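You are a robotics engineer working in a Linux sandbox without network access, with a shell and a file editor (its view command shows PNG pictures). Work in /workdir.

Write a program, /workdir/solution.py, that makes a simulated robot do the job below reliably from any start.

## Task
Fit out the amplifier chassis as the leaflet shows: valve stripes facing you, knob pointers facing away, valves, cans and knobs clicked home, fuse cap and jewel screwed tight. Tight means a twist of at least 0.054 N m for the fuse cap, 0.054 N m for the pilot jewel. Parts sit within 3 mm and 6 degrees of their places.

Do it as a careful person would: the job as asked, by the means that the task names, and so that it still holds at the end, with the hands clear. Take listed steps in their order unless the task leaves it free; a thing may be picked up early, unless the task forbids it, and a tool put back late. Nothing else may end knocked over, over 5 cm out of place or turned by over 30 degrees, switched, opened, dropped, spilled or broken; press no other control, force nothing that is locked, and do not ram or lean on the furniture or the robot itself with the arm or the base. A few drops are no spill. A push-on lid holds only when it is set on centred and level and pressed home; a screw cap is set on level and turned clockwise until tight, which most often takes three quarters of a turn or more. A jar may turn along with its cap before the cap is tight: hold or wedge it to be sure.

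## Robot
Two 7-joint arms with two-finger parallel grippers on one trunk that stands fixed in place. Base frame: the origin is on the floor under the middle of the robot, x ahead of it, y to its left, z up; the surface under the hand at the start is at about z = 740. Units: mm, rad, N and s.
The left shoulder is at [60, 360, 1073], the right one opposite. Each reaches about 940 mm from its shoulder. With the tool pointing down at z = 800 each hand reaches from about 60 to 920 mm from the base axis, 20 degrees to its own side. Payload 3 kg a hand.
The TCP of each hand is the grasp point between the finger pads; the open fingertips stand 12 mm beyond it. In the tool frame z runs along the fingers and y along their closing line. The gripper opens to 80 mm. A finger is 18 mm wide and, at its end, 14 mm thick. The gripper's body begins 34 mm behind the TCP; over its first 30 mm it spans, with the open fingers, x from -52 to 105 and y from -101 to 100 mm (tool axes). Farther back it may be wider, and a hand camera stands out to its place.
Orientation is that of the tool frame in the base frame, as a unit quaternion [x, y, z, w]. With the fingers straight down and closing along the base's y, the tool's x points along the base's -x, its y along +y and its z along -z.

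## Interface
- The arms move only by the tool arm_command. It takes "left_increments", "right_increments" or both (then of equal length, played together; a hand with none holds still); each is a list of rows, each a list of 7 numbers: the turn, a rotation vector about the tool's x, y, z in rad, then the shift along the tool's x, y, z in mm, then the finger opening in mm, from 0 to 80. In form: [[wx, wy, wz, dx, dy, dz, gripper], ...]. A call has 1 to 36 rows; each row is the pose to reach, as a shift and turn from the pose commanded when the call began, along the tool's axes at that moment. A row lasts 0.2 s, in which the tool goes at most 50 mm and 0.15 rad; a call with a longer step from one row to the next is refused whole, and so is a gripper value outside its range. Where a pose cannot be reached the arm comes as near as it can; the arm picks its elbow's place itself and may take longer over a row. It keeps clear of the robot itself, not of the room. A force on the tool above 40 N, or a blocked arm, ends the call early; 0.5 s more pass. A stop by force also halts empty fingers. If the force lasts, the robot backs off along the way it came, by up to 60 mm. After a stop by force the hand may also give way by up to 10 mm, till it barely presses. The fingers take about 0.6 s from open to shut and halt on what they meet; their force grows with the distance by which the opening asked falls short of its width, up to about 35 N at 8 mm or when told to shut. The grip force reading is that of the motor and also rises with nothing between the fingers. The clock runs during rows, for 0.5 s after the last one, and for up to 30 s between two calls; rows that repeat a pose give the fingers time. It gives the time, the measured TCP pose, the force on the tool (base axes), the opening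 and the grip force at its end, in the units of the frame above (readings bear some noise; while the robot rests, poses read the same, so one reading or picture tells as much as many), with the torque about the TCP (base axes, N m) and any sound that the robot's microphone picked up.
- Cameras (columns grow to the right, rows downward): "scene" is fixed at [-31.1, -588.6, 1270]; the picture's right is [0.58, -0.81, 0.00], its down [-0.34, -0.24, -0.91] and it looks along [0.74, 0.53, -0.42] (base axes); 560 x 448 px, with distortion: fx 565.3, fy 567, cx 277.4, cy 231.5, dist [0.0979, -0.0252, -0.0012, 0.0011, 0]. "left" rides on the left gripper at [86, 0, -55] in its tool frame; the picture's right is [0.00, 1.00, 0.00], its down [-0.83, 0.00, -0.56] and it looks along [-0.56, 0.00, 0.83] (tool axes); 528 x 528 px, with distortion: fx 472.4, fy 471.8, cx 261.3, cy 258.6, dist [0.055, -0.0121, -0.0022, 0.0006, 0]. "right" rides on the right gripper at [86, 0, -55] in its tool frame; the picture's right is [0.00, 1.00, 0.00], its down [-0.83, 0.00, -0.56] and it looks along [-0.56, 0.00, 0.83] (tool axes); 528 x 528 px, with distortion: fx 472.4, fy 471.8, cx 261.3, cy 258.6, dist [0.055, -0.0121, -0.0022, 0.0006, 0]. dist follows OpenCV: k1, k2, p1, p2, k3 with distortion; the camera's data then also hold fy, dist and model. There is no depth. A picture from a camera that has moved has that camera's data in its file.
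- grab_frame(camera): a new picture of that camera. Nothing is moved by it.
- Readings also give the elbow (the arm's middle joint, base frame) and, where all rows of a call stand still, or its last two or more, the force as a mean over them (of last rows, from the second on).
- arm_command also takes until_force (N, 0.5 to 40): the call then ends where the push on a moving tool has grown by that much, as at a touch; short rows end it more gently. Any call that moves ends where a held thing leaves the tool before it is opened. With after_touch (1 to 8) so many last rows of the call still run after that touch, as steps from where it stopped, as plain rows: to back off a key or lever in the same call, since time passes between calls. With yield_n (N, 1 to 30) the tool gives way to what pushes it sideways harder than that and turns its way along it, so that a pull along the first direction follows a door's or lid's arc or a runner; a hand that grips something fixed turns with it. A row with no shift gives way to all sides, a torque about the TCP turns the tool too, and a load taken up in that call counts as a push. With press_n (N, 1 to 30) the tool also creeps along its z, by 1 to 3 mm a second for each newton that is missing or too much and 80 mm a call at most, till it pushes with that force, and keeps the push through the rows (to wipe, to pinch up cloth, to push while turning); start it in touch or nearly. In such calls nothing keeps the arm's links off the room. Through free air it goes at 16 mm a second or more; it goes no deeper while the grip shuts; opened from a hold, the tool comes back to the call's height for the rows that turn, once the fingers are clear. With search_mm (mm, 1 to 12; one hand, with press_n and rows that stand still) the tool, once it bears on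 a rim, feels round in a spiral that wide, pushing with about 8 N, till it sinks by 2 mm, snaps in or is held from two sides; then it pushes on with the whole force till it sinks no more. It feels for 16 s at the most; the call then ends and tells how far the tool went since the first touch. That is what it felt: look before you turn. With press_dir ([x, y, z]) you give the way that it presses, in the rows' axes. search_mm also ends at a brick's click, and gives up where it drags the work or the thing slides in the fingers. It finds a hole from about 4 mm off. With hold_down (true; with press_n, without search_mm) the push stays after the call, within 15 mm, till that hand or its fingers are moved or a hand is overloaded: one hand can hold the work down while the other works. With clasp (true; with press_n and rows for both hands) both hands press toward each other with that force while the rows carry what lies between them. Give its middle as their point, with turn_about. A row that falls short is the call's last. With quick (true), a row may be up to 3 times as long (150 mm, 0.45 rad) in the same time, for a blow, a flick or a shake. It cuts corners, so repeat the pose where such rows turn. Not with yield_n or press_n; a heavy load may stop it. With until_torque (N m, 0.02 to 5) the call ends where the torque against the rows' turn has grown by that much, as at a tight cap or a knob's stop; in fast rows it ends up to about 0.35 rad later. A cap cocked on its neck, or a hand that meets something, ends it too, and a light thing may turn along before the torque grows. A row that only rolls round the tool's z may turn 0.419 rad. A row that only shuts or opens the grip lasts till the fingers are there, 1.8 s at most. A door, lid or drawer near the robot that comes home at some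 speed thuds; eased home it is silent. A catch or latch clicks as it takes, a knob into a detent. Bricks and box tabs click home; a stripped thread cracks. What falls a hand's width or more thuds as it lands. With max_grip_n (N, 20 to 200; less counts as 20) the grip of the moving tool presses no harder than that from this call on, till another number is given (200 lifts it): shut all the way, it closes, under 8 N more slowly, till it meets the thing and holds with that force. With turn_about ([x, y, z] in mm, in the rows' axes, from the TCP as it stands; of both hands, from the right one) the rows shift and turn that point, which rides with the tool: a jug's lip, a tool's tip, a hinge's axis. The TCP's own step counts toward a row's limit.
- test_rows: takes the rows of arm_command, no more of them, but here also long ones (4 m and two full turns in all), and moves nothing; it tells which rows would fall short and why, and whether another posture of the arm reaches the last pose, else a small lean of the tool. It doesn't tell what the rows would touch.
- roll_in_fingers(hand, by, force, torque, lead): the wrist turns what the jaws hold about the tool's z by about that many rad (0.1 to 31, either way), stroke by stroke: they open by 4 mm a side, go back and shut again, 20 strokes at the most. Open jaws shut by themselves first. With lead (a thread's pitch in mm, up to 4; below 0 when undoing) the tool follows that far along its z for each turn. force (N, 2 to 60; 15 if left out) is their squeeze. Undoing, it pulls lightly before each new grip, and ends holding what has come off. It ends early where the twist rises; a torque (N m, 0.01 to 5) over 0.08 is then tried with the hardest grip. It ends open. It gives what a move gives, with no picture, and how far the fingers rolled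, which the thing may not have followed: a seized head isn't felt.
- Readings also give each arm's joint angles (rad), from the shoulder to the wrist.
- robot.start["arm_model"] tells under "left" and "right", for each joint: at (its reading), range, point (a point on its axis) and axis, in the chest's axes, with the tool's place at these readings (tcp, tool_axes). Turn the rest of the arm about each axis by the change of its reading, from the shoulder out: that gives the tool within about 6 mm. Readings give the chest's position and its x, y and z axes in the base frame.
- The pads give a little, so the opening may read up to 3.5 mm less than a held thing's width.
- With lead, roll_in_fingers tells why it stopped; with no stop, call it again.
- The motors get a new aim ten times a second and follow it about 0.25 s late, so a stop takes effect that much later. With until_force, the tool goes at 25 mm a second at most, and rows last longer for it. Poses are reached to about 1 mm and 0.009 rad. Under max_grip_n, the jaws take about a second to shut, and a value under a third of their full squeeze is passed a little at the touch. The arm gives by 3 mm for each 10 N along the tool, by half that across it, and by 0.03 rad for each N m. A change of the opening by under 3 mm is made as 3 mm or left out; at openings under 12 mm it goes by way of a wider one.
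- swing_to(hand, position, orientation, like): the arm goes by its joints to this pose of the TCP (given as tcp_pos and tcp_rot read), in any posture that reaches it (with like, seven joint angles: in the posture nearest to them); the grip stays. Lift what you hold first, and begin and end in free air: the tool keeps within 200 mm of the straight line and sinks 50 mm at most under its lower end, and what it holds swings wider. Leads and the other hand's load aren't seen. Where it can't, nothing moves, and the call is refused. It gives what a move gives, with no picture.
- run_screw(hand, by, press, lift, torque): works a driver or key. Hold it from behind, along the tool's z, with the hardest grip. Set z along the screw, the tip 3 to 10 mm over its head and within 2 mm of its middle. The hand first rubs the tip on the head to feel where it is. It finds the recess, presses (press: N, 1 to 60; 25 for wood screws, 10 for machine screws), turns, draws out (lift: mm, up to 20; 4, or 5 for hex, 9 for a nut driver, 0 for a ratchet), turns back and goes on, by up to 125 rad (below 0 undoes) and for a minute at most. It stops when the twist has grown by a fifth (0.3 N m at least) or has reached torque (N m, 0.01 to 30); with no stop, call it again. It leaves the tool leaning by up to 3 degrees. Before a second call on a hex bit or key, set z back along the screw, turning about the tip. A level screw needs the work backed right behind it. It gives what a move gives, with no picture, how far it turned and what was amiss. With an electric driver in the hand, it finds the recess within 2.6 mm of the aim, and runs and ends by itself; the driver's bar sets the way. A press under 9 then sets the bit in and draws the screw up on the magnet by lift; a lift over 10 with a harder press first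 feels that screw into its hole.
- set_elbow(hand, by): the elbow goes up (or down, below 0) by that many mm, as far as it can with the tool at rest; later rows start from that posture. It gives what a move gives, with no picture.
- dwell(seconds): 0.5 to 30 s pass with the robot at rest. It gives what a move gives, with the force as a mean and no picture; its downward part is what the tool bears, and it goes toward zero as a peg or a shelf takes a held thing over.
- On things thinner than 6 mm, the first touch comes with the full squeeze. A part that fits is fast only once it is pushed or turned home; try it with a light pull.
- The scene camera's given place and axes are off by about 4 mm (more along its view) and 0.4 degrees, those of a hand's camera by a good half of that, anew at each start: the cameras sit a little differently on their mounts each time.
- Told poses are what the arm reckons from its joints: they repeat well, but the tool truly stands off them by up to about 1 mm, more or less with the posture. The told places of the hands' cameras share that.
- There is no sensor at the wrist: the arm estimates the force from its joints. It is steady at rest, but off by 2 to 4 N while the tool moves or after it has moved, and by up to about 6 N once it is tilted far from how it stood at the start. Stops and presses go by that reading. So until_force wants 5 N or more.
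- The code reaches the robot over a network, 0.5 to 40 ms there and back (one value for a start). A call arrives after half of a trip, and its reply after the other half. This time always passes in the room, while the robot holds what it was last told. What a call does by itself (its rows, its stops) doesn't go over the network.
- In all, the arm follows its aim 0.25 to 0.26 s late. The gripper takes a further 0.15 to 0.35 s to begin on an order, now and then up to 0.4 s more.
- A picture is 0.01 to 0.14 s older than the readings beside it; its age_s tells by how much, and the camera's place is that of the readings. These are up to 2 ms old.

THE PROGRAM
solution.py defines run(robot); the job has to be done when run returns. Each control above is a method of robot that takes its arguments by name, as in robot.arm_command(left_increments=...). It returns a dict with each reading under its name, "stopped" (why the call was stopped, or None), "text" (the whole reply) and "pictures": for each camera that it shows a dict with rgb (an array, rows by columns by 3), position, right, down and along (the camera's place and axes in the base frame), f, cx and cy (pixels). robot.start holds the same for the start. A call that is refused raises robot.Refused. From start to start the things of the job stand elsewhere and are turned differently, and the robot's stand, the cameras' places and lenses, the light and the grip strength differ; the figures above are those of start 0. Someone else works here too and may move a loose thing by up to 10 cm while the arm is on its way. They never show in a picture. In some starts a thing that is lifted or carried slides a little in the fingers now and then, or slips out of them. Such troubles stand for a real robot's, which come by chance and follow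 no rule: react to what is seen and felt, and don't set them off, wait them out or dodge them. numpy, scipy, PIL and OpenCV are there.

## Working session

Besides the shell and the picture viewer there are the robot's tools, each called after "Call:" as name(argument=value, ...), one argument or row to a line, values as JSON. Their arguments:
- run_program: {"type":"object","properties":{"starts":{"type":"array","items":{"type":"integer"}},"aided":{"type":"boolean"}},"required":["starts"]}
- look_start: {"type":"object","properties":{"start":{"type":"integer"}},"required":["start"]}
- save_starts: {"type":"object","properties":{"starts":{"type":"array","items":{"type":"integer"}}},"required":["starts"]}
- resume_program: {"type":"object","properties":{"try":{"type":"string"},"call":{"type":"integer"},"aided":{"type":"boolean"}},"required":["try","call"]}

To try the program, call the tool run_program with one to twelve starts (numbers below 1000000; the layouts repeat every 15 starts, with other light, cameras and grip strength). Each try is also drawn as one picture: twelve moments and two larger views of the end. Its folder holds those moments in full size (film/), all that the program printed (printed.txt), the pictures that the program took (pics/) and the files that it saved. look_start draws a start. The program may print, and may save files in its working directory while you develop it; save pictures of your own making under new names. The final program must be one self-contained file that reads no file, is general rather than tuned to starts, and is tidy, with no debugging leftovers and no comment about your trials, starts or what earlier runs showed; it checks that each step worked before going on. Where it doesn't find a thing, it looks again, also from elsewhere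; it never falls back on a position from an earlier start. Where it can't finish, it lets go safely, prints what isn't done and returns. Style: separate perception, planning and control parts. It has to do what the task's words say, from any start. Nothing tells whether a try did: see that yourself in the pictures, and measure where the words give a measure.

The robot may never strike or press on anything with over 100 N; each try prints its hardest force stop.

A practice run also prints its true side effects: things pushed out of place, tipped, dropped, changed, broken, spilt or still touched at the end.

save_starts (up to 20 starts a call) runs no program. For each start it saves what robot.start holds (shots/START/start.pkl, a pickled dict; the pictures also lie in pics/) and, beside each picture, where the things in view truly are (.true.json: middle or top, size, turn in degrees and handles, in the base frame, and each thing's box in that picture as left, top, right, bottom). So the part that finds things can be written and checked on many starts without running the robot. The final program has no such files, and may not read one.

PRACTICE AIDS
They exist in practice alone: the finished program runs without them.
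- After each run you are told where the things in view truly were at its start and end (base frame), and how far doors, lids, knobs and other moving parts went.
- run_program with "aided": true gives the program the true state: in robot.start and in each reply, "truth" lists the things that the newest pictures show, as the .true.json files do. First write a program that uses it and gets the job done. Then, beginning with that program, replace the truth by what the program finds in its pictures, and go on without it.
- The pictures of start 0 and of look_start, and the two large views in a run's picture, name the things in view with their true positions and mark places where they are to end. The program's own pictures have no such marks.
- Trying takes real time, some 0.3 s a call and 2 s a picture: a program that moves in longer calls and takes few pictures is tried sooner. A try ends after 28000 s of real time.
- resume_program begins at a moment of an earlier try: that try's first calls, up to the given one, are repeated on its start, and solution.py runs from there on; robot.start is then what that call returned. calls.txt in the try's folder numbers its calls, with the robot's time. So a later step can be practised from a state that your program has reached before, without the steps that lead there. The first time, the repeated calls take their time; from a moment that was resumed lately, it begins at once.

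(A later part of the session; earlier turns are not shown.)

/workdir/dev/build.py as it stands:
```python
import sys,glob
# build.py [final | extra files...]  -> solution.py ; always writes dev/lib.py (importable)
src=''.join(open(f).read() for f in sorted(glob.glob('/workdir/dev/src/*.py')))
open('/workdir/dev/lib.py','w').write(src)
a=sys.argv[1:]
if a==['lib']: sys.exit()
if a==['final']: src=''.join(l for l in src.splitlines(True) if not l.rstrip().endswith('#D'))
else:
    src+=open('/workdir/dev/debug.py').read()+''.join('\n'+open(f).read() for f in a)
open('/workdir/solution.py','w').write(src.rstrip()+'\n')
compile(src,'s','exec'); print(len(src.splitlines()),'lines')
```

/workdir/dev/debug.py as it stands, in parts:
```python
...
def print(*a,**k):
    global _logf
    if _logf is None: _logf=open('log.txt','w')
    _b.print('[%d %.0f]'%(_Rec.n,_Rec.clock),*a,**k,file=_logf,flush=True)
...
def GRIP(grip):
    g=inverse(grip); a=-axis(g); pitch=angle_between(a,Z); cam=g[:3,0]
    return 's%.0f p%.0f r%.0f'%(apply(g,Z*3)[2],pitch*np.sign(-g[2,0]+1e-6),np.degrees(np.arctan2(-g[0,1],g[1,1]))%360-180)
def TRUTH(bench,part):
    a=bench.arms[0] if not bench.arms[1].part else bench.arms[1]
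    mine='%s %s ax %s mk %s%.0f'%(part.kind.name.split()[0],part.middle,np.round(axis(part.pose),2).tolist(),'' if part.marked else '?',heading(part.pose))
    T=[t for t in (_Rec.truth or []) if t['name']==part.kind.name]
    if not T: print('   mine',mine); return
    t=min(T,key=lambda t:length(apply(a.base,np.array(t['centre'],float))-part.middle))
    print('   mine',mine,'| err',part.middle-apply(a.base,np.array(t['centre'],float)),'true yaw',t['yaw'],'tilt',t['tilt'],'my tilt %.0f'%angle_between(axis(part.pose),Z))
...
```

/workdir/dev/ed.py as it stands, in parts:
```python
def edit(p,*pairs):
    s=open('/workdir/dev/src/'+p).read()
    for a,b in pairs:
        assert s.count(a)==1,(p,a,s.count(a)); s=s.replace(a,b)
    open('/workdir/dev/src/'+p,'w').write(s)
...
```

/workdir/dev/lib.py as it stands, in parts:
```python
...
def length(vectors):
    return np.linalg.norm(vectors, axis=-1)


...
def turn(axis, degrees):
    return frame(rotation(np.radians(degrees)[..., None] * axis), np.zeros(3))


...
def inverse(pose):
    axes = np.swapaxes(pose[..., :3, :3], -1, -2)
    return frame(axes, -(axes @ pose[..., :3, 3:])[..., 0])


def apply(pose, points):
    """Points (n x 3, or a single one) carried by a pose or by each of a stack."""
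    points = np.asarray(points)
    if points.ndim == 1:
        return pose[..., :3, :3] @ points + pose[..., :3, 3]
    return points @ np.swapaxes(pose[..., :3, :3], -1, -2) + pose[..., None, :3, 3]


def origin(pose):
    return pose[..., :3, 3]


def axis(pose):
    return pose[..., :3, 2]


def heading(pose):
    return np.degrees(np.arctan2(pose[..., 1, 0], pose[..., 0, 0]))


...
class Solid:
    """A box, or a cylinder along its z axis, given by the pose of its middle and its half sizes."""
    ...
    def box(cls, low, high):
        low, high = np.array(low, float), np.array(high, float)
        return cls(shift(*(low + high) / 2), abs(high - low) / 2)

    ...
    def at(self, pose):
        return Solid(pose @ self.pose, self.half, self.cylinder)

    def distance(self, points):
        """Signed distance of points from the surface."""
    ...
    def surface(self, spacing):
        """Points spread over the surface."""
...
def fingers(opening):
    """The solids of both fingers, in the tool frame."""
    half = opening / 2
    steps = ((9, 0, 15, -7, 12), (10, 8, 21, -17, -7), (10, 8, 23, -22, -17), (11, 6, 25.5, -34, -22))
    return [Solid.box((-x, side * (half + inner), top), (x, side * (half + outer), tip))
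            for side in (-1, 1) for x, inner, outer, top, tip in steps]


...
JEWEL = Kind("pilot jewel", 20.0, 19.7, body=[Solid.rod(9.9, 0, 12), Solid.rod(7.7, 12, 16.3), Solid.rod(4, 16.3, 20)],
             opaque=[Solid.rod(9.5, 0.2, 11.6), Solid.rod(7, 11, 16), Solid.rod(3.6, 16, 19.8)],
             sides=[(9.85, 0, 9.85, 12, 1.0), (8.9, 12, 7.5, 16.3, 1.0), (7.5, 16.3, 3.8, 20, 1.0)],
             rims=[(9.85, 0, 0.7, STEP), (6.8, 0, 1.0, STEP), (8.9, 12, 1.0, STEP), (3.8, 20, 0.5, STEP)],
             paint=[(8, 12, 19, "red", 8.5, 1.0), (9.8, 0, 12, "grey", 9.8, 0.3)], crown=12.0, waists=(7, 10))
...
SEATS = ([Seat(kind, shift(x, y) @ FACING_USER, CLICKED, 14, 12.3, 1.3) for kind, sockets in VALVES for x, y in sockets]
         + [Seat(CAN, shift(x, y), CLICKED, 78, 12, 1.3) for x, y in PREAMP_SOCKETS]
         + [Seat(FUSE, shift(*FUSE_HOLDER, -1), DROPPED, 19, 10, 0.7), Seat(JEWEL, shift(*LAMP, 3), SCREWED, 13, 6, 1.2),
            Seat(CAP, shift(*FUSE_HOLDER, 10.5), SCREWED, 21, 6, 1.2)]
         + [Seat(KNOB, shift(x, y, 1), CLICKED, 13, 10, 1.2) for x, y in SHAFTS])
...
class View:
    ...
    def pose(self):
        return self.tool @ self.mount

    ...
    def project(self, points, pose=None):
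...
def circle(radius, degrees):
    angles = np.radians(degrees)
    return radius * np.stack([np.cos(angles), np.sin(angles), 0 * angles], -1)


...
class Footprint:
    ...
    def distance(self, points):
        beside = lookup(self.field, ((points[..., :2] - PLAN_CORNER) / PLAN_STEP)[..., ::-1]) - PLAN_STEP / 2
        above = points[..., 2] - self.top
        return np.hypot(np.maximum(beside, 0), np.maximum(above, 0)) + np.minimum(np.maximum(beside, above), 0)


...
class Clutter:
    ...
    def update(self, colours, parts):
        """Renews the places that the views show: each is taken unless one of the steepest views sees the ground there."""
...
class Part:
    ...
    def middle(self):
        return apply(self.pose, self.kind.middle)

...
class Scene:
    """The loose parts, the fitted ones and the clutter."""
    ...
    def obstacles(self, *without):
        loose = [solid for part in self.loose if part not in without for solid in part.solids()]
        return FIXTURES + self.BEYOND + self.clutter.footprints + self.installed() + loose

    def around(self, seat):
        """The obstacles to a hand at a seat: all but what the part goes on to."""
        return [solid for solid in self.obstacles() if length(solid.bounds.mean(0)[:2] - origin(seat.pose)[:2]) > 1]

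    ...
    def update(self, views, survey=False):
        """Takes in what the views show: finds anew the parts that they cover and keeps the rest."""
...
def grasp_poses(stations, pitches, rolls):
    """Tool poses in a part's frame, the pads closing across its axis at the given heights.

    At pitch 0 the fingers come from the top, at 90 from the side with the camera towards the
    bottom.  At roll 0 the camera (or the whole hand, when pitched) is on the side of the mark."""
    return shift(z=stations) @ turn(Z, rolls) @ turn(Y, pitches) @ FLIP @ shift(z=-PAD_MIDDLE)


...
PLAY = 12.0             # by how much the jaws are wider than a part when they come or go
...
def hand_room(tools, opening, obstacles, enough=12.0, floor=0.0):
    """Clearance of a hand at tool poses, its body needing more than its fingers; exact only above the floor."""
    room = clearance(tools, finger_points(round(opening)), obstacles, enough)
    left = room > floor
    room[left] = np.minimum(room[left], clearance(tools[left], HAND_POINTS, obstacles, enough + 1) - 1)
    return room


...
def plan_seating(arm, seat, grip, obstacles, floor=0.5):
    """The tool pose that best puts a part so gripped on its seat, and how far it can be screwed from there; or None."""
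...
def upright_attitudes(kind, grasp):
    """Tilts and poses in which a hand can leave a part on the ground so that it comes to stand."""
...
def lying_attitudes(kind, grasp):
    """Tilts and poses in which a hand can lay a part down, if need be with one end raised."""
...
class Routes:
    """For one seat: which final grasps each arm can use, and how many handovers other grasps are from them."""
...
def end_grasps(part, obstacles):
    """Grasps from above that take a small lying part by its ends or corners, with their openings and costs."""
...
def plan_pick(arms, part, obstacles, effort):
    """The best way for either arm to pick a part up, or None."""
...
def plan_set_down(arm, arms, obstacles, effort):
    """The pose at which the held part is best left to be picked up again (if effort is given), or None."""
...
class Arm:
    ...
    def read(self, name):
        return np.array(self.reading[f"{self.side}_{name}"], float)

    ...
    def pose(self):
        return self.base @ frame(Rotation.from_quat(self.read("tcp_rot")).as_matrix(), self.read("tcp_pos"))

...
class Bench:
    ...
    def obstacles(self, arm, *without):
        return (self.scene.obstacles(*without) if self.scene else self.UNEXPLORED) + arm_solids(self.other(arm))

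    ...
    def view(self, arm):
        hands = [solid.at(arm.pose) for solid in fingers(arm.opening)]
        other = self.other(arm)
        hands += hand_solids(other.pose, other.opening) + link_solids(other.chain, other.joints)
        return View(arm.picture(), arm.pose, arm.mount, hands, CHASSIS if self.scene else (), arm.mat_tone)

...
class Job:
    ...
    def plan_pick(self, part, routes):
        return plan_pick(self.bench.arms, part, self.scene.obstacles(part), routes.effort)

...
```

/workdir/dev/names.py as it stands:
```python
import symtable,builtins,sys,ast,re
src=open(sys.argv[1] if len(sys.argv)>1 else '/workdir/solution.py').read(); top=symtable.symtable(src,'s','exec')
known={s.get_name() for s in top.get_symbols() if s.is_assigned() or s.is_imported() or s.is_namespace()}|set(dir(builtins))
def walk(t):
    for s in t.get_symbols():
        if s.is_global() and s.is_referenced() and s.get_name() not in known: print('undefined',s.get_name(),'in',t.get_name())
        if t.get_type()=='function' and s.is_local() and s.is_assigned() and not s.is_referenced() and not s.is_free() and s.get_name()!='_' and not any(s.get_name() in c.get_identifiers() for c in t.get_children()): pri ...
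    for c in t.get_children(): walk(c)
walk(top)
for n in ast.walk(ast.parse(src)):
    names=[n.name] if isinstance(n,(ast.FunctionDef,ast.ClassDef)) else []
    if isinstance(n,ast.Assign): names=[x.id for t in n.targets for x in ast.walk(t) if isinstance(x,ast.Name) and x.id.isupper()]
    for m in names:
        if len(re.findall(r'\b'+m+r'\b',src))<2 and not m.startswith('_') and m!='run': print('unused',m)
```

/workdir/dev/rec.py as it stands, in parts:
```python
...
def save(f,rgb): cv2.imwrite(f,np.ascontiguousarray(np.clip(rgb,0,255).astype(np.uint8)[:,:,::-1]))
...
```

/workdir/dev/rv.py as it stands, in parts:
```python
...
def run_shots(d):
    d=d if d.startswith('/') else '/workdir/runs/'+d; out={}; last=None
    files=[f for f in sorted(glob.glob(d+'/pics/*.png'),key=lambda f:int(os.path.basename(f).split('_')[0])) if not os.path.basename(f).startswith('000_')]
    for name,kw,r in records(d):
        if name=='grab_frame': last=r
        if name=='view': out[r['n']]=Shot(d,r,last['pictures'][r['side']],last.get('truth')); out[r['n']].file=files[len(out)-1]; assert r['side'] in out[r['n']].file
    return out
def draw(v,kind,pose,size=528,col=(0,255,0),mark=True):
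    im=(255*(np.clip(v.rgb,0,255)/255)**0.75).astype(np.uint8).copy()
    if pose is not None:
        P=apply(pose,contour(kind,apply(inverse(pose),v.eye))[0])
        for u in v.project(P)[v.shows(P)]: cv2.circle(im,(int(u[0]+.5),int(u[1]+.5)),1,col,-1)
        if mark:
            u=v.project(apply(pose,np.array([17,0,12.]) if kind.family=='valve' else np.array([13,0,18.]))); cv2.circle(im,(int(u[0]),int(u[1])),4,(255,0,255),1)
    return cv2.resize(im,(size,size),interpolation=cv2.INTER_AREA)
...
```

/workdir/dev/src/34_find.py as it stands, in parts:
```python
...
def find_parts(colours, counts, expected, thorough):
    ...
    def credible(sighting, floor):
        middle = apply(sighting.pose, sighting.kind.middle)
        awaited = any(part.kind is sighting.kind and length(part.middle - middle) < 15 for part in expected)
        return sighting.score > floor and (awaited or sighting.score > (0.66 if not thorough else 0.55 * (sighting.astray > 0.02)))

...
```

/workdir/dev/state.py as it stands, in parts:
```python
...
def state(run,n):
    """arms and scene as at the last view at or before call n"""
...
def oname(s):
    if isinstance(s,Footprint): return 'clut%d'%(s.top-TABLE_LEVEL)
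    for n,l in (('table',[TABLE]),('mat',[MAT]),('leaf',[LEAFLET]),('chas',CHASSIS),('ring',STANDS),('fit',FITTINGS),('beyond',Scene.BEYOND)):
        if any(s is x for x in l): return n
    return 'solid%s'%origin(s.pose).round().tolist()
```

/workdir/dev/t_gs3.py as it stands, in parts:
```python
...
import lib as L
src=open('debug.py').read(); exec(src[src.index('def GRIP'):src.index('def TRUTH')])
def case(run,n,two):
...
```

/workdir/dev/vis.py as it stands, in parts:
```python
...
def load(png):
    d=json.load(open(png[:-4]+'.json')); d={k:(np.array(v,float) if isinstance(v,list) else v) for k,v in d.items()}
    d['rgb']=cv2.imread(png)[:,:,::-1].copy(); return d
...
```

```bash
cd /workdir/dev; cat > t_cap2.py <<'EOF'
from state import *
import sys
np.set_printoptions(precision=1,suppress=True,linewidth=220)
run='019_start139'
S=run_shots(run)
seat=SEATS[11]
n=next(n for n in S if 10 in S[n].fitted)
b=state(run,n)
for x0,top in ((33,55),(31,55),(31,57),(33,57.5)):
    obs=b.scene.around(seat)+[Solid.box((x0,-130,0),(91,-180,top))]
    yaws=np.arange(-65,-170,-5.)
    print(x0,top); print('    ',' '.join('%4d'%y for y in yaws))
    for p in (-10,-6,-3,0,3,6,10):
        g=grasp_poses(np.array([seat.kind.crown]),np.array([float(p)]),np.zeros(1))[0]
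        t0=seat.pose@g; tools=seat.pose@turn(Z,yaws-heading(t0))@g
        print('%4d'%p,' '.join('%4.1f'%r if r>0 else '   .' for r in hand_room(tools,seat.kind.width+PLAY,obs,8)),[None if r is None else (round(heading(r[0])),r[1]) for r in [plan_seating(a,seat,inverse(g),obs) for a in b.arms]])
EOF
OMP_NUM_THREADS=1 python3 t_cap2.py
```

```text
33 55
      -65  -70  -75  -80  -85  -90  -95 -100 -105 -110 -115 -120 -125 -130 -135 -140 -145 -150 -155 -160 -165
 -10    .    .    .  2.2  2.2  0.5  0.5  0.5  0.5  0.5  0.5  0.5  0.5  0.5  0.5  0.5  0.8  0.8    .    .    . [None, None]
  -6    .    .  1.8  3.2  3.0  2.2  2.2  2.2  2.2  2.2  2.2  2.2  2.2  2.2  2.2  2.2  3.7  4.8    .    .    . [(-80, 60), (-120, 30)]
  -3    .    .  3.0  3.0  3.4  3.3  2.9  2.7  2.5  2.6  2.9  3.0  3.4  3.4  3.4  3.4  5.3  7.3  0.5    .    . [(-75, 60), (-120, 30)]
   0    .    .  2.7  2.9  3.3  3.8  3.3  2.9  2.7  2.9  3.4  3.8  4.4  4.5  4.5  4.5  7.0  8.0  2.9    .    . [(-85, 60), (-125, 30)]
   3    .  2.0  2.5  2.7  2.9  3.3  3.4  3.0  3.0  3.3  3.9  4.4  5.0  5.0  5.5  5.8  8.0  8.0  4.8    .    . [(-90, 60), (-125, 30)]
   6    .  2.2  2.2  2.2  2.2  2.2  2.2  2.2  3.3  3.3  4.3  4.4  5.3  5.6  6.4  7.2  8.0  8.0  6.8    .    . [(-95, 60), (-125, 30)]
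  10    .  0.5  0.5  0.5  0.5  0.5  0.5  0.5  2.2  2.3  3.9  4.6  5.7  6.9  7.4  8.0  8.0  8.0  8.0  1.6    . [(-125, 30), (-125, 30)]
31 55
      -65  -70  -75  -80  -85  -90  -95 -100 -105 -110 -115 -120 -125 -130 -135 -140 -145 -150 -155 -160 -165
 -10    .    .    .  1.5  1.6  0.5  0.5  0.3    .    .  0.0  0.5  0.5  0.5  0.5  0.5  0.8  0.8    .    .    . [None, None]
  -6    .    .  1.3  1.2  1.5  2.0  1.1  0.5  0.2  0.2  0.6  1.2  2.1  2.2  2.2  2.2  3.7  4.8    .    .    . [(-120, 30), (-120, 30)]
  -3    .    .  1.0  1.0  1.4  2.0  1.2  0.7  0.5  0.6  1.0  1.7  2.7  3.2  3.4  3.4  5.3  7.3  0.5    .    . [(-120, 30), (-120, 30)]
   0    .    .  0.7  0.9  1.3  2.0  1.3  0.9  0.7  0.9  1.4  2.2  3.3  4.1  4.5  4.5  7.0  8.0  2.9    .    . [(-125, 30), (-125, 30)]
   3    .  0.6  0.5  0.7  1.2  2.0  1.4  1.0  1.0  1.3  1.9  2.8  3.9  5.0  5.5  5.8  8.0  8.0  4.8    .    . [(-125, 30), (-125, 30)]
   6    .  0.2  0.2  0.5  1.1  2.0  1.5  1.2  1.3  1.7  2.3  3.3  4.5  5.6  6.4  7.2  8.0  8.0  6.8    .    . [(-125, 30), (-125, 30)]
  10    .    .    .  0.3  0.5  0.5  0.5  0.5  1.7  2.2  3.0  4.0  5.4  6.9  7.4  8.0  8.0  8.0  8.0  1.6    . [(-125, 30), (-125, 30)]
31 57
      -65  -70  -75  -80  -85  -90  -95 -100 -105 -110 -115 -120 -125 -130 -135 -140 -145 -150 -155 -160 -165
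 -10    .    .    .  1.5  0.6    .    .    .    .    .    .    .    .    .  0.5  0.5  0.8  0.8    .    .    . [None, None]
  -6    .    .  1.3  1.2  0.9  0.2  0.2  0.2  0.2  0.2  0.2  0.2  0.2  0.5  2.1  2.2  3.7  4.8    .    .    . [None, None]
  -3    .    .  1.0  1.0  1.2  0.9  0.9  0.7  0.5  0.6  0.9  0.9  0.9  1.6  3.1  3.4  5.3  7.3  0.5    .    . [(-120, 30), (-120, 30)]
   0    .    .  0.7  0.9  1.3  1.5  1.3  0.9  0.7  0.9  1.4  1.5  1.7  2.6  4.2  4.5  7.0  8.0  2.9    .    . [(-125, 30), (-125, 30)]
   3    .  0.6  0.5  0.7  0.9  0.9  1.2  1.0  1.0  1.3  1.9  2.1  2.5  3.6  5.2  5.8  8.0  8.0  4.8    .    . [(-125, 30), (-125, 30)]
   6    .  0.2  0.2  0.2  0.2  0.2  0.9  1.2  1.3  1.7  2.3  2.7  3.4  4.6  6.3  7.2  8.0  8.0  6.8    .    . [(-125, 30), (-125, 30)]
  10    .    .    .    .    .    .  0.5  0.5  1.7  2.2  3.0  3.5  4.5  5.9  7.4  8.0  8.0  8.0  8.0  1.6    . [(-125, 30), (-125, 30)]
33 57.5
      -65  -70  -75  -80  -85  -90  -95 -100 -105 -110 -115 -120 -125 -130 -135 -140 -145 -150 -155 -160 -165
 -10    .    .    .  2.2  2.1  0.5  0.3    .    .    .    .    .  0.3  0.5  0.5  0.5  0.8  0.8    .    .    . [None, None]
  -6    .    .  1.8  2.1  2.0  1.5  0.5    .    .    .    .  0.3  1.2  2.2  2.2  2.2  3.7  4.8    .    .    . [None, None]
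  -3    .    .  1.6  1.6  1.7  1.5  0.7  0.4  0.4  0.4  0.4  1.0  2.0  3.3  3.4  3.4  5.3  7.3  0.5    .    . [(-120, 30), (-120, 30)]
   0    .    .  1.0  1.0  1.2  1.8  1.2  1.0  1.0  1.0  1.2  1.9  2.9  4.3  4.5  4.5  7.0  8.0  2.9    .    . [(-125, 30), (-125, 30)]
   3    .  0.4  0.4  0.4  0.7  1.5  1.7  1.6  1.6  1.7  2.0  2.7  3.8  5.0  5.5  5.8  8.0  8.0  4.8    .    . [(-95, 60), (-125, 30)]
   6    .    .    .    .  0.5  1.5  2.0  2.1  2.2  2.3  2.7  3.5  4.7  5.6  6.4  7.2  8.0  8.0  6.8    .    . [(-95, 60), (-125, 30)]
  10    .    .    .    .  0.3  0.5  0.5  0.5  2.2  2.3  3.7  4.6  5.7  6.9  7.4  8.0  8.0  8.0  8.0  1.6    . [(-125, 30), (-125, 30)]
```

```bash
cd /workdir/dev; PYTHONPATH=. python3 -c "
from ed import *
edit('20_model.py',('(33, 91, 130, 180, 55)','(31, 91, 130, 180, 55)'))"; python3 build.py lib; cat t_dome.py t_lead.py; bash lg.sh 019_start141 660 800 | head -50
```

```text
from state import *
import lib,sys,time
run='019_start141'; S=run_shots(run)
ns=sorted(S)
groups=[(690,692),(694,696),(768,771),(780,782),(784,786),(698,700,702,704),(716,718,720,722),(747,749,751,753),(788,790,792,794)]
for g in groups:
    b=state(run,g[0]); sc=b.scene; lib.ALL.clear()
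    if len(g)>2: sc.loose=[p for p in sc.loose if p.kind is not JEWEL]
    t=time.process_time(); fresh=sc.update([S[n].view() for n in g],survey=len(g)>2)
    js=sorted([s for s in lib.ALL if s.kind is JEWEL],key=lambda s:-s.score)[:3]
    print(g,[(p.middle.round(),axis(p.pose).round(2)) for p in fresh if p.kind is JEWEL],'%.0fs'%(time.process_time()-t))
    for s in js: print('      ',apply(s.pose,JEWEL.middle).round(),axis(s.pose).round(2),'col %.2f edg %.2f unst %.2f score %.2f'%(s.colour,s.edges,unsteadiness(JEWEL,s.pose),s.score))
from state import *
import pickle,os,sys
def GRIP(grip):
    g=inverse(grip); a=-axis(g); pitch=angle_between(a,Z)
    return "s%.0f p%.0f r%.0f"%(apply(g,Z*3)[2],pitch*np.sign(-g[2,0]+1e-6),np.degrees(np.arctan2(-g[0,1],g[1,1]))%360-180)
run='017_start129'
S=run_shots(run); b=state(run,329)
f='/workdir/tmp/lead_scene.pkl'
if not os.path.exists(f):
    ns=[n for n in sorted(S) if n<=47]
    ns=[n for n in ns if S[n].side=='right'][-4:]+[n for n in ns if S[n].side=='left'][-4:]
    print(ns)
    def V(n):
        v=S[n].view(); v.mat_tone=next(a.mat_tone for a in b.arms if a.side==S[n].side); return v
    sc=Scene(); sc.update([V(n) for n in ns],survey=True); print(len(sc.loose))
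    sc.loose=b.scene.loose; sc.fitted=b.scene.fitted
    vs=[V(326),V(329)]; fr=sc.update(vs); p=[p for p in fr if p.kind is PREAMP][0]; p.read_mark(vs)
    pickle.dump((sc.clutter,p.pose,p.marked),open(f,'wb'))
cl,pose,marked=pickle.load(open(f,'rb'))
b.scene.clutter=cl; part=min(b.scene.loose,key=lambda p:length(p.middle-origin(pose))); part.pose=pose; part.marked=marked
print(part.middle,axis(pose),marked,[(oname(s),s.distance(part.middle[None]).round()) for s in cl.footprints])
im=np.zeros((*PLAN_SHAPE,3)); im[cl.taken]=90
for i,s in enumerate(cl.footprints): im[s.field<0]=[(0,0,255),(0,255,0),(255,255,0),(255,0,0)][i%4]
im[part.solids()[1].distance(cl.points+8*Z)<0]=255; im[part.solids()[2].distance(cl.points+8*Z)<0]=200
save('/workdir/tmp/m.png',cv2.resize(im[::-1,::-1],None,fx=2,fy=2,interpolation=0))
seat=SEATS[5]; routes=Routes(b.arms,seat,b.scene.around(seat))
ob=b.scene.obstacles(part)
g,o,c=clear_grasps(part,ob)
for i in range(min(12,len(g))):
    print(GRIP(inverse(g[i])),o[i],'%.1f'%c[i],'tip %.1f'%(apply(pose@g[i],finger_points(40).reshape(-1,3))[:,2].min()-TABLE_LEVEL))
pk=plan_pick(b.arms,part,ob,routes.effort); print(pk.arm.side,GRIP(inverse(pk.grasp)),pk.cost,pk.effort,'tip %.1f'%(apply(pose@pk.grasp,finger_points(40).reshape(-1,3))[:,2].min()-TABLE_LEVEL))
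[661 1260] touch at 18.6 nudge (0, 0) [-0.1  0.1  0.7]
[663 1261] grip right 1 agree 0.30 moved [ 3.1 -0.1 -0.7] 8.5 deg s30 p16 r-60
[668 1266] touch at 18.4 nudge (1, 0) [-0.5  2.4 -0.7]
[670 1267] grip right 1 agree 0.52 moved [-5.7  2.   1.2] 16.5 deg s31 p-1 r-60
[674 1272] touch at -0.6 nudge (-1, 0) [1.8 4.1 2.7]
[677 1275] SEATED mains fuse at (-10, -150) agree 0.40 off [-0.4 -0.2 -0.2] tilt 0.2 yaw -0.0
[677 1275] ===== pilot jewel at (-72, -150)
[681 1284] PICK None
[681 1284] DRAG ('right', array([  89.5, -417.7,  -33.3]), array([ 134.4, -419.2,  -33.3]))
[696 1319] pilot jewel at (-72, -150): the pilot jewel is not where it was
[725 1373] elbow left rise 17 off [-0.73, -0.08, 0.69, -0.02, 0.2, 0.06, -0.19] moved [0.3, 0.11]
[727 1374] elbow left rise 9 off [-0.73, -0.08, 0.69, -0.01, 0.2, 0.06, -0.19] moved [0.22, 0.11]
[737 1399] elbow left rise 11 off [-0.15, 0.0, 0.16, -0.0, -0.05, 0.03, 0.03] moved [0.58, 0.16]
[742 1405] pilot jewel at (-72, -150): the pilot jewel is not where it was
[744 1413] elbow left rise 16 off [0.14, -0.01, -0.11, 0.0, -0.06, -0.0, 0.06] moved [0.45, 0.38]
[746 1418] elbow right rise 14 off [-0.2, -0.0, 0.19, 0.0, 0.03, -0.01, -0.03] moved [0.77, 0.11]
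[755 1429] elbow right rise 24 off [0.08, 0.0, -0.06, 0.0, -0.04, -0.0, 0.04] moved [0.64, 0.0]
[757 1434] elbow left rise 38 off [-0.11, -0.0, 0.1, 0.0, 0.04, -0.01, -0.03] moved [0.1, 0.14]
[760 1437] elbow left rise 17 off [0.08, -0.0, -0.09, -0.0, -0.07, 0.0, 0.06] moved [0.44, 0.26]
[770 1460] elbow right rise 11 off [-0.08, 0.0, 0.11, -0.0, -0.08, 0.01, 0.05] moved [0.22, 0.2]
[771 1460] PICK None
[771 1460] DRAG ('right', array([ 109. , -429.6,  -26.5]), array([ 142.9, -423.4,  -26.5]))
[786 1492] pilot jewel at (-72, -150): the pilot jewel is not where it was
```

```bash
cd /workdir/dev; export OMP_NUM_THREADS=1; cat > t_end.py <<'EOF'
from state import *
import pickle,os,sys,time
src=open('debug.py').read(); exec(src[src.index('def GRIP'):src.index('def TRUTH')])
np.set_printoptions(precision=1,suppress=True,linewidth=220)
run='019_start141'
S=run_shots(run); b=state(run,681)
ns=[n for n in sorted(S) if n<=47]
ns=[n for n in ns if S[n].side=='right'][-4:]+[n for n in ns if S[n].side=='left'][-4:]
def V(n):
    v=S[n].view(); v.mat_tone=next(a.mat_tone for a in b.arms if a.side==S[n].side); return v
f='/workdir/tmp/end_scene.pkl'
if not os.path.exists(f):
    sc=Scene(); sc.update([V(n) for n in ns],survey=True); print(len(sc.loose))
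    sc.loose=b.scene.loose; sc.fitted=b.scene.fitted
    fr=sc.update([V(679),V(681)]); p=[p for p in fr if p.kind is JEWEL][0]
    pickle.dump((sc.clutter,p.pose),open(f,'wb'))
cl,pose=pickle.load(open(f,'rb'))
b.scene.clutter=cl; part=min(b.scene.loose,key=lambda p:length(p.middle-origin(pose))); part.pose=pose
print(part.kind.name,part.middle,axis(pose),[(oname(s),s.distance(part.middle[None]).round()) for s in cl.footprints])
seat=SEATS[10]; routes=Routes(b.arms,seat,b.scene.around(seat))
ob=b.scene.obstacles(part)
g,o,c=end_grasps(part,ob); print(len(g),np.sort(c)[:10])
t=time.process_time(); pk=plan_pick(b.arms,part,ob,routes.effort)
print(pk and (pk.arm.side,GRIP(inverse(pk.grasp)),pk.opening,pk.cost,pk.effort,axis(inverse(pk.grasp))),time.process_time()-t)
if pk:
    arm=pk.arm; arm.part=part; part.grip=inverse(pk.grasp); b.scene.loose.remove(part)
    print('upright',[t for t,_ in upright_attitudes(JEWEL,pk.grasp)],'lying',[t for t,_ in lying_attitudes(JEWEL,pk.grasp)])
    t=time.process_time(); pose2=plan_set_down(arm,b.arms,b.scene.obstacles(),routes.effort); print(origin(pose2),axis(pose2),axis(pose2@pk.grasp),time.process_time()-t)
    v=V(679); im=draw(v,JEWEL,pose,mark=False)
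    for s in fingers(pk.opening):
        for u in v.project(s.at(pose@pk.grasp).surface(3)): cv2.circle(im,(int(u[0]),int(u[1])),1,(255,255,0),-1)
    save('/workdir/tmp/m.png',im)
EOF
rm -f ../tmp/m.png; python3 t_end.py; python3 t_dome.py
```

```text
14
pilot jewel [  90.  -420.3  -55.1] [ 1.   0.2 -0. ] [('clut9', array([19.])), ('clut15', array([19.])), ('clut19', array([19.])), ('clut55', array([76.]))]
6 [4.1 4.1 4.2 4.7 4.7 5.2]
('right', 's10 p85 r179', np.float64(32.072940708091124), np.float64(8.98895249181294), 4.0, array([-0.3, -0.9, -0.1])) 0.24307091900000088
upright [] lying [0, 12, 24]
[ 145.  -291.3  -43.1] [-0.5 -0.9  0. ] [-0.2  0.2 -1. ] 2.439762313000001
(690, 692) [(array([ 116., -422.,  -55.]), array([ 0., -0.,  1.]))] 2s
       [-112. -434.  -55.] [-0. -0.  1.] col 0.38 edg 0.37 unst 0.00 score 0.61
       [-112. -434.  -55.] [-0. -0.  1.] col 0.38 edg 0.37 unst 0.00 score 0.61
       [-104. -433.  -56.] [ 0.4   0.85 -0.34] col 0.53 edg 0.28 unst 0.00 score 0.55
(694, 696) [] 1s
       [ 113. -425.  -55.] [ 0.84 -0.55  0.01] col 0.46 edg 0.32 unst 0.00 score 0.55
       [ 123. -429.  -55.] [-0.8   0.58 -0.15] col 0.39 edg 0.21 unst 0.00 score 0.41
       [ 114. -422.  -55.] [-0. -0.  1.] col -0.02 edg 0.33 unst 0.00 score 0.37
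(768, 771) [(array([ 112., -424.,  -55.]), array([-0.52,  0.36, -0.77]))] 1s
       [ 112. -424.  -55.] [-0.52  0.36 -0.77] col 0.49 edg 0.45 unst 0.00 score 0.70
       [ 112. -424.  -55.] [-0.48  0.35 -0.8 ] col 0.47 edg 0.39 unst 0.00 score 0.63
       [ 110. -429.  -54.] [ 0.37  0.4  -0.84] col 0.33 edg 0.29 unst 0.00 score 0.45
(780, 782) [] 2s
       [ 104. -425.  -55.] [-0.46  0.43 -0.78] col 0.30 edg 0.38 unst 0.00 score 0.53
       [ 104. -425.  -55.] [-0.46  0.43 -0.78] col 0.30 edg 0.38 unst 0.00 score 0.53
       [ 107. -425.  -55.] [ 0.13 -0.99  0.01] col 0.39 edg 0.27 unst 0.00 score 0.47
(784, 786) [] 2s
       [ 106. -425.  -55.] [ 0.39 -0.92  0.  ] col 0.55 edg 0.26 unst 0.00 score 0.54
       [ 103. -428.  -55.] [ 0.98 -0.2   0.01] col 0.50 edg 0.23 unst 0.00 score 0.48
       [ 112. -434.  -55.] [-0.37  0.91 -0.18] col 0.51 edg 0.20 unst 0.00 score 0.45
(698, 700, 702, 704) [] 4s
(716, 718, 720, 722) [(array([ 112., -424.,  -56.]), array([-0.52,  0.48, -0.7 ]))] 4s
       [ 112. -424.  -56.] [-0.52  0.48 -0.7 ] col 0.63 edg 0.30 unst 0.00 score 0.62
       [ 100. -414.  -55.] [ 0.93 -0.37 -0.03] col 0.35 edg 0.13 unst 0.00 score 0.30
       [-29.  64.   9.] [-0.4   0.92 -0.06] col 0.24 edg 0.17 unst 0.00 score 0.29
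(747, 749, 751, 753) [(array([ 113., -423.,  -55.]), array([-0.5 ,  0.39, -0.78]))] 4s
       [ 113. -423.  -55.] [-0.5   0.39 -0.78] col 0.67 edg 0.45 unst 0.00 score 0.79
       [ 112. -424.  -55.] [ 0. -0.  1.] col -0.10 edg 0.34 unst 0.00 score 0.34
       [  98. -415.  -55.] [ 0.87 -0.49 -0.  ] col 0.35 edg 0.13 unst 0.00 score 0.31
(788, 790, 792, 794) [(array([ 106., -425.,  -55.]), array([ 0.54, -0.84,  0.  ]))] 4s
       [ 106. -425.  -55.] [ 0.54 -0.84  0.  ] col 0.52 edg 0.27 unst 0.00 score 0.53
       [ 112. -436.  -55.] [-0.02  0.98 -0.19] col 0.41 edg 0.31 unst 0.00 score 0.52
       [ 112. -435.  -55.] [-0.    1.   -0.09] col 0.35 edg 0.31 unst 0.00 score 0.48
```

View /workdir/tmp/m.png

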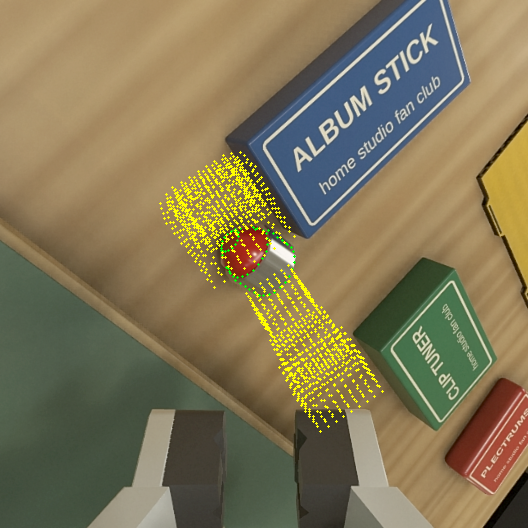

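```bash
cd /workdir/dev; cat > /tmp/e3.py <<'EOF'
from ed import *
edit('34_find.py',
('''        middle = apply(sighting.pose, sighting.kind.middle)
        awaited = any(part.kind is sighting.kind and length(part.middle - middle) < 15 for part in expected)
''','''        distances = [length(part.middle - apply(sighting.pose, part.kind.middle)) for part in expected if part.kind is sighting.kind]
        lacking = len(distances) > sum(c.kind is sighting.kind for c in chosen)
        awaited = min(distances, default=np.inf) < (45 if lacking and sighting.score > 0.52 else 15)
'''))
EOF
PYTHONPATH=. python3 /tmp/e3.py; python3 build.py lib; cat runmock.sh; export OMP_NUM_THREADS=1; (timeout 560 bash runmock.sh 21 0.04 6 0 2 > /tmp/mk1.txt 2>&1 &) ; timeout 560 bash runmock.sh 22 0.04 1 3 4 > /tmp/mk2.txt 2>&1; sleep 5; cat /tmp/mk1.txt /tmp/mk2.txt
```

```text
# runmock.sh SEED SLIP layouts...
export OMP_NUM_THREADS=1; s=$1; p=$2; shift; shift; echo "$@" | tr ' ' '\n' | xargs -P2 -I{} python3 mock.py {} $s $p 2>&1
6 21 seated 16/16 sim 1640 cpu 113 calls 920 pics 204 elbows 29 MB 162 {'slide': 3}
0 21 seated 16/16 sim 1692 cpu 144 calls 950 pics 221 elbows 35 MB 162 {'SLIP OUT': 3, 'drop': 2}
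1 22 seated 16/16 sim 1379 cpu 81 calls 786 pics 169 elbows 18 MB 161 {'slide': 1}
3 22 seated 16/16 sim 1535 cpu 83 calls 883 pics 200 elbows 23 MB 162 {'slide': 2, 'SLIP OUT': 1, 'drop': 1, 'collision': 1}
4 22 seated 16/16 sim 1691 cpu 110 calls 949 pics 208 elbows 36 MB 162 {'SLIP OUT': 1, 'drop': 1, 'slide': 1, 'collision': 2}
```

```bash
cd /workdir/dev; grep -i -B3 -A1 'collision' ../tmp/mock_3_22.txt ../tmp/mock_4_22.txt | cut -c1-220; cat /tmp/mk1.txt; python3 names.py; cat debug.py | head -80
```

```text
../tmp/mock_3_22.txt-[437 731] grip left 1 agree 0.50 moved [-0.1 -0.1  0.2] 1.4 deg s68 p1 r-0
../tmp/mock_3_22.txt-[439 735] grip left 1 agree 0.50 moved [ 0.2  0.2 -0.3] 0.7 deg s68 p1 r-0
../tmp/mock_3_22.txt-[440 742]    !! slide screening can
../tmp/mock_3_22.txt:[440 742]    !! collision left -6.7 [ -9.8 139.7  74.9] 0
../tmp/mock_3_22.txt-[442 743] touch at 4.1 nudge (0, 0) [0. 0. 0.]
--
../tmp/mock_4_22.txt-[429 731] grip left 1 agree 0.50 moved [ 0.4 -0.   0.3] 0.2 deg s68 p-0 r60
../tmp/mock_4_22.txt-[431 735] grip left 1 agree 0.50 moved [ 0.1  0.3 -0.5] 0.2 deg s68 p0 r60
../tmp/mock_4_22.txt-[432 742]    !! slide screening can
../tmp/mock_4_22.txt:[432 742]    !! collision left -5.1 [ -9.6 139.6  75.7] 0
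../tmp/mock_4_22.txt-[434 743] touch at 4.9 nudge (0, 0) [0. 0. 0.]
--
../tmp/mock_4_22.txt-[443 765]    pressing [0. 0. 0.] [0.0, 0.0, 0.0]
../tmp/mock_4_22.txt-[447 772]    pressing [0. 0. 0.] [0.0, 0.0, 0.0]
../tmp/mock_4_22.txt-[448 773] pressed 5 to 4.9 [] [0. 0. 0.]
../tmp/mock_4_22.txt:[448 778]    !! collision left -7.9 [ -9.6 139.6 160.8] 0
../tmp/mock_4_22.txt-[449 778] screening can at (-10, 140): the screening can at (-10, 140) did not click
6 21 seated 16/16 sim 1640 cpu 113 calls 920 pics 204 elbows 29 MB 162 {'slide': 3}
0 21 seated 16/16 sim 1692 cpu 144 calls 950 pics 221 elbows 35 MB 162 {'SLIP OUT': 3, 'drop': 2}
unused local half in fingers
unused local steps in fingers
unused local spots in response
unused local pins in find_chassis
unused local mount in misfit
unused local placed in misfit
unused local flank in measure
unused local middle in measure
unused local points in measure_mat_tone
unused local wanted in find_parts
unused local depth in update
unused local squarely in read_mark
unused local covered in update
unused local point in plan_looks
unused local elbow in link_solids
unused local tried in __init__
unused local free in free_drags
unused local t0 in raise_elbow
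unused local cam in GRIP

# ---------------------------------------------------------------- development only
import builtins as _b, pickle as _pk, time as _time, traceback as _tb
np.set_printoptions(precision=1,suppress=True,linewidth=200)
_logf=None
def print(*a,**k):
    global _logf
    if _logf is None: _logf=open('log.txt','w')
    _b.print('[%d %.0f]'%(_Rec.n,_Rec.clock),*a,**k,file=_logf,flush=True)
class _Rec:
    n=0; clock=0; truth=None
    def __init__(s,r):
        s._r=r; s.start=r.start; s.Refused=r.Refused; s.f=open('rec.pkl','wb'); s._put('start',{},r.start)
    def _put(s,name,kw,r):
        d={k:v for k,v in r.items() if k!='pictures'}
        d['pictures']={c:{k:v for k,v in p.items() if k!='rgb'} for c,p in (r.get('pictures') or {}).items()}
        _pk.dump((name,kw,d),s.f); s.f.flush()
        if r.get('truth'): _Rec.truth=r['truth']
        _Rec.clock=r.get('clock',_Rec.clock)
    def __getattr__(s,name):
        def call(**kw):
            try: r=getattr(s._r,name)(**kw)
            except s._r.Refused as e:
                print('REFUSED',name,e); _pk.dump((name,kw,{'refused':str(e)}),s.f); raise
            _Rec.n+=1; s._put(name,kw,r)
            ex=[l for l in r['text'].split('\n') if l and not l.startswith(('left_','right_','chest','clock','left joints','right joints','taken','every row','stops so far')) and 'changed by as much' not in l]
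            if ex: print('   >>',name,[e[:160] for e in ex])
            return r
        return call
def GRIP(grip):
    g=inverse(grip); a=-axis(g); pitch=angle_between(a,Z); cam=g[:3,0]
    return 's%.0f p%.0f r%.0f'%(apply(g,Z*3)[2],pitch*np.sign(-g[2,0]+1e-6),np.degrees(np.arctan2(-g[0,1],g[1,1]))%360-180)
def TRUTH(bench,part):
    a=bench.arms[0] if not bench.arms[1].part else bench.arms[1]
    mine='%s %s ax %s mk %s%.0f'%(part.kind.name.split()[0],part.middle,np.round(axis(part.pose),2).tolist(),'' if part.marked else '?',heading(part.pose))
    T=[t for t in (_Rec.truth or []) if t['name']==part.kind.name]
    if not T: print('   mine',mine); return
    t=min(T,key=lambda t:length(apply(a.base,np.array(t['centre'],float))-part.middle))
    print('   mine',mine,'| err',part.middle-apply(a.base,np.array(t['centre'],float)),'true yaw',t['yaw'],'tilt',t['tilt'],'my tilt %.0f'%angle_between(axis(part.pose),Z))
def SHOW(bench):
    for a in bench.arms: print(a.side,'chassis',origin(inverse(a.base)),'mount',origin(a.mount))
    print('loose',[(p.kind.name.split()[0][:4]+p.kind.name.split()[-1][0],*p.middle[:2].astype(int).tolist()) for p in bench.scene.loose])
def GIVE_UP(job,seat): print('GAVE UP',seat); _b.print('GAVE UP',seat)
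LIMIT=2800; ONLY=None
def OVERTIME(): return _Rec.clock>LIMIT
def SKIP(seat): return ONLY is not None and SEATS.index(seat) not in ONLY
_view=Bench.view
def _logged_view(self,arm):
    v=_view(self,arm)
    _pk.dump(('view',{},dict(refused=1,side=arm.side,tool=v.tool,mount=v.mount,base=arm.base,opening=arm.opening,mat_tone=arm.mat_tone,other=(self.other(arm).pose,self.other(arm).opening),n=_Rec.n,
        held=[(a.side,a.part.kind.name,a.part.grip,a.pose) for a in self.arms if a.part],loose=[(p.kind.name,p.pose) for p in self.scene.loose] if self.scene else [],
        fitted=[SEATS.index(s) for s in self.scene.fitted] if self.scene else [])),arm.robot.f)
    return v
Bench.view=_logged_view
_run=run
def run(robot):
    t=_time.time()
    try: _run(_Rec(robot))
    except Exception:
        print(_tb.format_exc()); _b.print(_tb.format_exc()[-600:])
    import resource; print('real %.0f cpu %.0f peak MB %d'%(_time.time()-t,_time.process_time(),resource.getrusage(resource.RUSAGE_SELF).ru_maxrss//1024))
```

```bash
cd /workdir/dev; sleep 45; cat /tmp/mk1.txt; tail -3 ../tmp/mock_2_21.txt | cut -c1-200; pgrep -fa mock.py; cat src/40_planning.py | head -150
```

```text
6 21 seated 16/16 sim 1640 cpu 113 calls 920 pics 204 elbows 29 MB 162 {'slide': 3}
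0 21 seated 16/16 sim 1692 cpu 144 calls 950 pics 221 elbows 35 MB 162 {'SLIP OUT': 3, 'drop': 2}
2 21 seated 16/16 sim 1512 cpu 98 calls 876 pics 195 elbows 27 MB 162 {'slide': 2}
[874 1507] SEATED pointer knob at (-72, -19) agree 0.50 off [ 0.1 -0.1 -0.3] tilt 0.0 yaw 0.5
[876 1512] elbow right rise 22 off [0.07, -0.0, -0.05, -0.0, -0.03, 0.0, 0.03] moved [0.0, 0.0]
[876 1512] All parts are fitted.

# =============================================================================
# Planning: the arms
# =============================================================================

class Chain:
    """Kinematics of one arm.  Poses are planned for the posture in which the elbow is highest."""

    MARGIN = np.array([0.15, 0.10, 0.15, 0.05, 0.15, 0.15, 0.10])
    STRAIGHT_ELBOW = 0.7
    SWIVEL = 2          # the joint that is at zero when the elbow is highest
    ALOOF = 280.0       # how far the wrist stays from the column of the other arm

    def __init__(self, model, chest):
        self.home, self.range = np.array(model["at"], float), np.array(model["range"], float).T
        self.low, self.high = self.range + [self.MARGIN, -self.MARGIN]
        self.low[3] = self.STRAIGHT_ELBOW
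        self.points = apply(chest, np.array(model["point"], float))
        self.other_column = apply(chest, np.array(model["point"][0], float) * [1, -1, 1])
        self.axes = unit(np.array(model["axis"], float) @ chest[:3, :3].T)
        self.twists = np.zeros((7, 4, 4))
        self.twists[:, :3, :3], self.twists[:, :3, 3] = np.cross(np.eye(3), self.axes[:, None]), np.cross(self.points, self.axes)
        self.tool = chest @ frame(rotation(rotation_vector(np.array(model["tool_axes"], float).T)), model["tcp"])

    def forward(self, joints):
        """Tool poses, and a point on and the direction of each joint axis, for rows of joint angles."""
        angles = (joints - self.home)[..., None, None]
        carried = np.eye(4) + np.sin(angles) * self.twists + (1 - np.cos(angles)) * (self.twists @ self.twists)
        for i in range(1, 7):
            carried[:, i] = carried[:, i - 1] @ carried[:, i]
        points, axes = (np.einsum("njik,jk->nji", carried[..., :3, :3], vectors) for vectors in (self.points, self.axes))
        return carried[:, 6] @ self.tool, points + origin(carried), axes

    def step(self, joints, goals, free):
        """The least move of the free joints towards tool poses, and how far off those are (rad, or 300 mm)."""
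        tools, points, axes = self.forward(joints)
        error = np.c_[(origin(goals) - origin(tools)) / 300, rotation_vector(goals @ inverse(tools))]
        jacobian = np.concatenate([np.cross(axes, origin(tools)[:, None] - points) / 300, axes], 2) * free[..., None]
        normal = np.einsum("nji,njk->nik", jacobian, jacobian) + 1e-3 * np.eye(6)
        move = (jacobian @ np.linalg.solve(normal, error[..., None]))[..., 0]
        return move / np.maximum(abs(move).max(1, keepdims=True) / 0.5, 1), length(error)

    def solve(self, goals, seed, steps=18, rewind=True):
        """Joint angles for tool poses, and which of them are in reach.

        With rewind the wrist may be unwound by a whole turn to stay in its range."""
        free = np.arange(7) != self.SWIVEL
        joints = np.broadcast_to(seed * free, (len(goals), 7)).copy()
        for _ in range(steps):
            move, error = self.step(joints, goals, free)
            joints += move
            joints[:, :6] = np.clip(joints[:, :6], self.low[:6], self.high[:6])
        if rewind:
            middle = (self.low[6] + self.high[6]) / 2
            joints[:, 6] = middle + np.radians(wrap(np.degrees(joints[:, 6] - middle)))
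        in_range = (joints[:, 6] > self.low[6]) & (joints[:, 6] < self.high[6])
        return joints, (error < 0.003) & in_range & (self.aloofness(joints) > self.ALOOF)

    def aloofness(self, joints):
        return length((self.forward(joints)[1][:, 5] - self.other_column)[:, :2])

    def follow(self, path, joints):
        """The joint angles along a path as the arm takes them, moving no more than it must; None if it cannot."""
        along, (low, high) = [joints[None]], self.range + [[0.03], [-0.03]]
        for pose in path[1:, None]:
            joints = along[-1]
            for _ in range(3):
                move, error = self.step(joints, pose, np.ones(7))
                free = (joints + move > low) & (joints + move < high)
                joints = np.clip(joints + (move if free.all() else self.step(joints, pose, free)[0]), low, high)
            if error > 0.03 or joints[0, 3] < min(self.STRAIGHT_ELBOW - 0.12, along[0][0, 3] - 0.02):
                return None
            along.append(joints)
        return np.concatenate(along)

    def strain(self, joints):
        """A cost that grows as joints come near their limits."""
        return np.sum(((2 * joints - self.low - self.high) / (self.high - self.low)) ** 8, -1)

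    def links(self, joints):
        """Centres of spheres of LINK_RADIUS that cover the arm from the wrist to the elbow."""
        points = self.forward(joints)[1]
        fractions = np.linspace(0, 1, 6)[:, None]
        return points[:, None, 5] + fractions * (points[:, None, 3] - points[:, None, 5])


LINK_RADIUS, UPPER_ARM_RADIUS = 68.0, 105.0


@cache
def finger_points(opening):
    return bunched(np.concatenate([solid.surface(5 if solid.half[0] < 9.5 else 9) for solid in fingers(opening)]))


def hand_points(opening):
    return np.r_[HAND_POINTS, finger_points(round(opening))]


def travel_paths(chain, start, joints, goal, goal_joints):
    """Ways from start to goal, the shortest first, each as closely spaced poses."""
    direct = max(abs(goal_joints - joints).max() / 0.08, gap(start, goal)[0] / 15, 1)
    fractions = np.linspace(0, 1, int(np.ceil(direct)) + 1)
    swung = chain.forward(joints + fractions[:, None] * (goal_joints - joints))[0]
    swung = swung @ blend(inverse(swung[0]) @ start, inverse(swung[-1]) @ goal, fractions)
    straight = frame(swung[:, :3, :3], origin(blend(start, goal, fractions)))
    yield from (straight, swung)
    top = max(origin(start)[2], origin(goal)[2])
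    for rise, back in ((0, 0), (40, 0), (90, 0), (40, 70), (150, 0), (100, 120), (40, -80), (220, 60), (120, -100)):
        for middle in (straight, swung):
            raised = shift(-back, 0, np.maximum(top + rise - origin(middle)[:, 2], 0)) @ middle
            up = blend(start, raised[0], np.linspace(0, 1, int(gap(start, raised[0])[0] / 15) + 2)[:-1])
            down = blend(raised[-1], goal, np.linspace(0, 1, int(gap(goal, raised[-1])[0] / 15) + 2)[1:])
            yield np.r_[up, raised, down]


def paced(path, speed, turn_speed):
    """The poses of a path after its first, respaced to one for each row of a command (speeds are per row)."""
    distances, angles = gap(path[:-1], path[1:])
    clock = np.r_[0, np.cumsum(np.maximum(np.maximum(distances / speed, angles / turn_speed), 1e-6))]
    ticks = np.linspace(0, clock[-1], int(np.ceil(clock[-1])) + 1)[1:]
    index = np.clip(np.searchsorted(clock, ticks) - 1, 0, len(path) - 2)
    return blend(path[index], path[index + 1], (ticks - clock[index]) / np.diff(clock)[index])


def plan_looks(arm, target, distance, tilt, azimuth, roll, obstacles):
    """Tool poses whose camera looks at a target, about as wished, and what each falls short of the wish.

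    The camera leans from the vertical towards the azimuth; its roll is free if None."""
    farther, steeper, aside, rolled = grid((1, 1.25, 1.6), (0, -12, -25, 10), (0, -25, 25, -55, 55), np.arange(-180, 180, 45))
    lean = turn(Z, azimuth + aside) @ turn(Y, tilt + steeper) @ turn(Z, (roll or 0) + rolled - azimuth - aside)
    cameras = shift(*target) @ lean @ shift(z=distance * farther) @ frame_along(-Z, Y, np.zeros(3))
    cost = 4 * (farther - 1) + abs(steeper) / 12 + abs(aside) / 25 + (roll is not None) * abs(rolled) / 30
    screens = [solid for solid in obstacles if isinstance(solid, Solid) and solid.distance(np.array([target]))[0] > 0]
    for point in target + circle(10, np.array([0, 120, 240])):
        cost += 2 * np.any([solid.blocks(point, origin(cameras)) for solid in screens], 0)
    tools = cameras @ inverse(arm.mount)
    clear = clearance(tools, moving_points(arm), obstacles, 25) > 20
    return tools[clear], cost[clear]


def grasp_poses(stations, pitches, rolls):
    """Tool poses in a part's frame, the pads closing across its axis at the given heights.

    At pitch 0 the fingers come from the top, at 90 from the side with the camera towards the
    bottom.  At roll 0 the camera (or the whole hand, when pitched) is on the side of the mark."""
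    return shift(z=stations) @ turn(Z, rolls) @ turn(Y, pitches) @ FLIP @ shift(z=-PAD_MIDDLE)


def hand_solids(tool, opening):
    return [solid.at(tool) for solid in HAND_BODY + fingers(opening)]
```

```bash
cd /workdir/runs; for d in 014* 016* 017* 019*; do c=$(grep -c 'cannot be got at' $d/log.txt); if [ "$c" != 0 ]; then echo $d $c; fi; done; cat 017*/log.txt 019*/log.txt | grep -E '\): ' | sed -E 's/^\[[0-9]+ [0-9]+\] //; s/^[^:]*: //; s/(power|preamp|rectifier) valve/valve/; s/at \(.*\) //; s/(left|right)/S/' | sort | uniq -c | sort -rn
```

```text
014_start119 36
016_start0 6
016_start10 2
016_start4 4
016_start5 35
016_start6 2
016_start7 30
016_start9 2
     24 the valve cannot be made out in the S hand
     10 the pilot jewel is not where it was
      8 the fuse cap is not where it was
      7 the held thing S the tool; the commanded pose is now the measured one']
      6 the force on the tool passed its limit at 40 N (the readings are from after the stop); the commanded pose is now the measured one']
      5 the valve has slid in the fingers
      4 the valve did not click
      4 the screening can has been moved
      4 the screening can cannot be made out in the S hand
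      4 the pilot jewel has been moved
      3 the pointer knob has slid in the fingers
      3 the pointer knob did not sit S
      3 the pointer knob S the right hand
      2 the valve S the left hand
      1 the valve S the right hand
      1 the pointer knob is not where it was
      1 the pointer knob has been moved
      1 the pointer knob S the left hand
      1 the mains fuse has slid in the fingers
      1 the fuse cap S the right hand
      1 the force on the tool passed its limit at 48 N (the readings are from after the stop); the commanded pose is now the measured one']
      1 the force on the tool passed its limit at 47 N (the readings are from after the stop); the commanded pose is now the measured one']
      1 the S hand met something on its way to the valve
```

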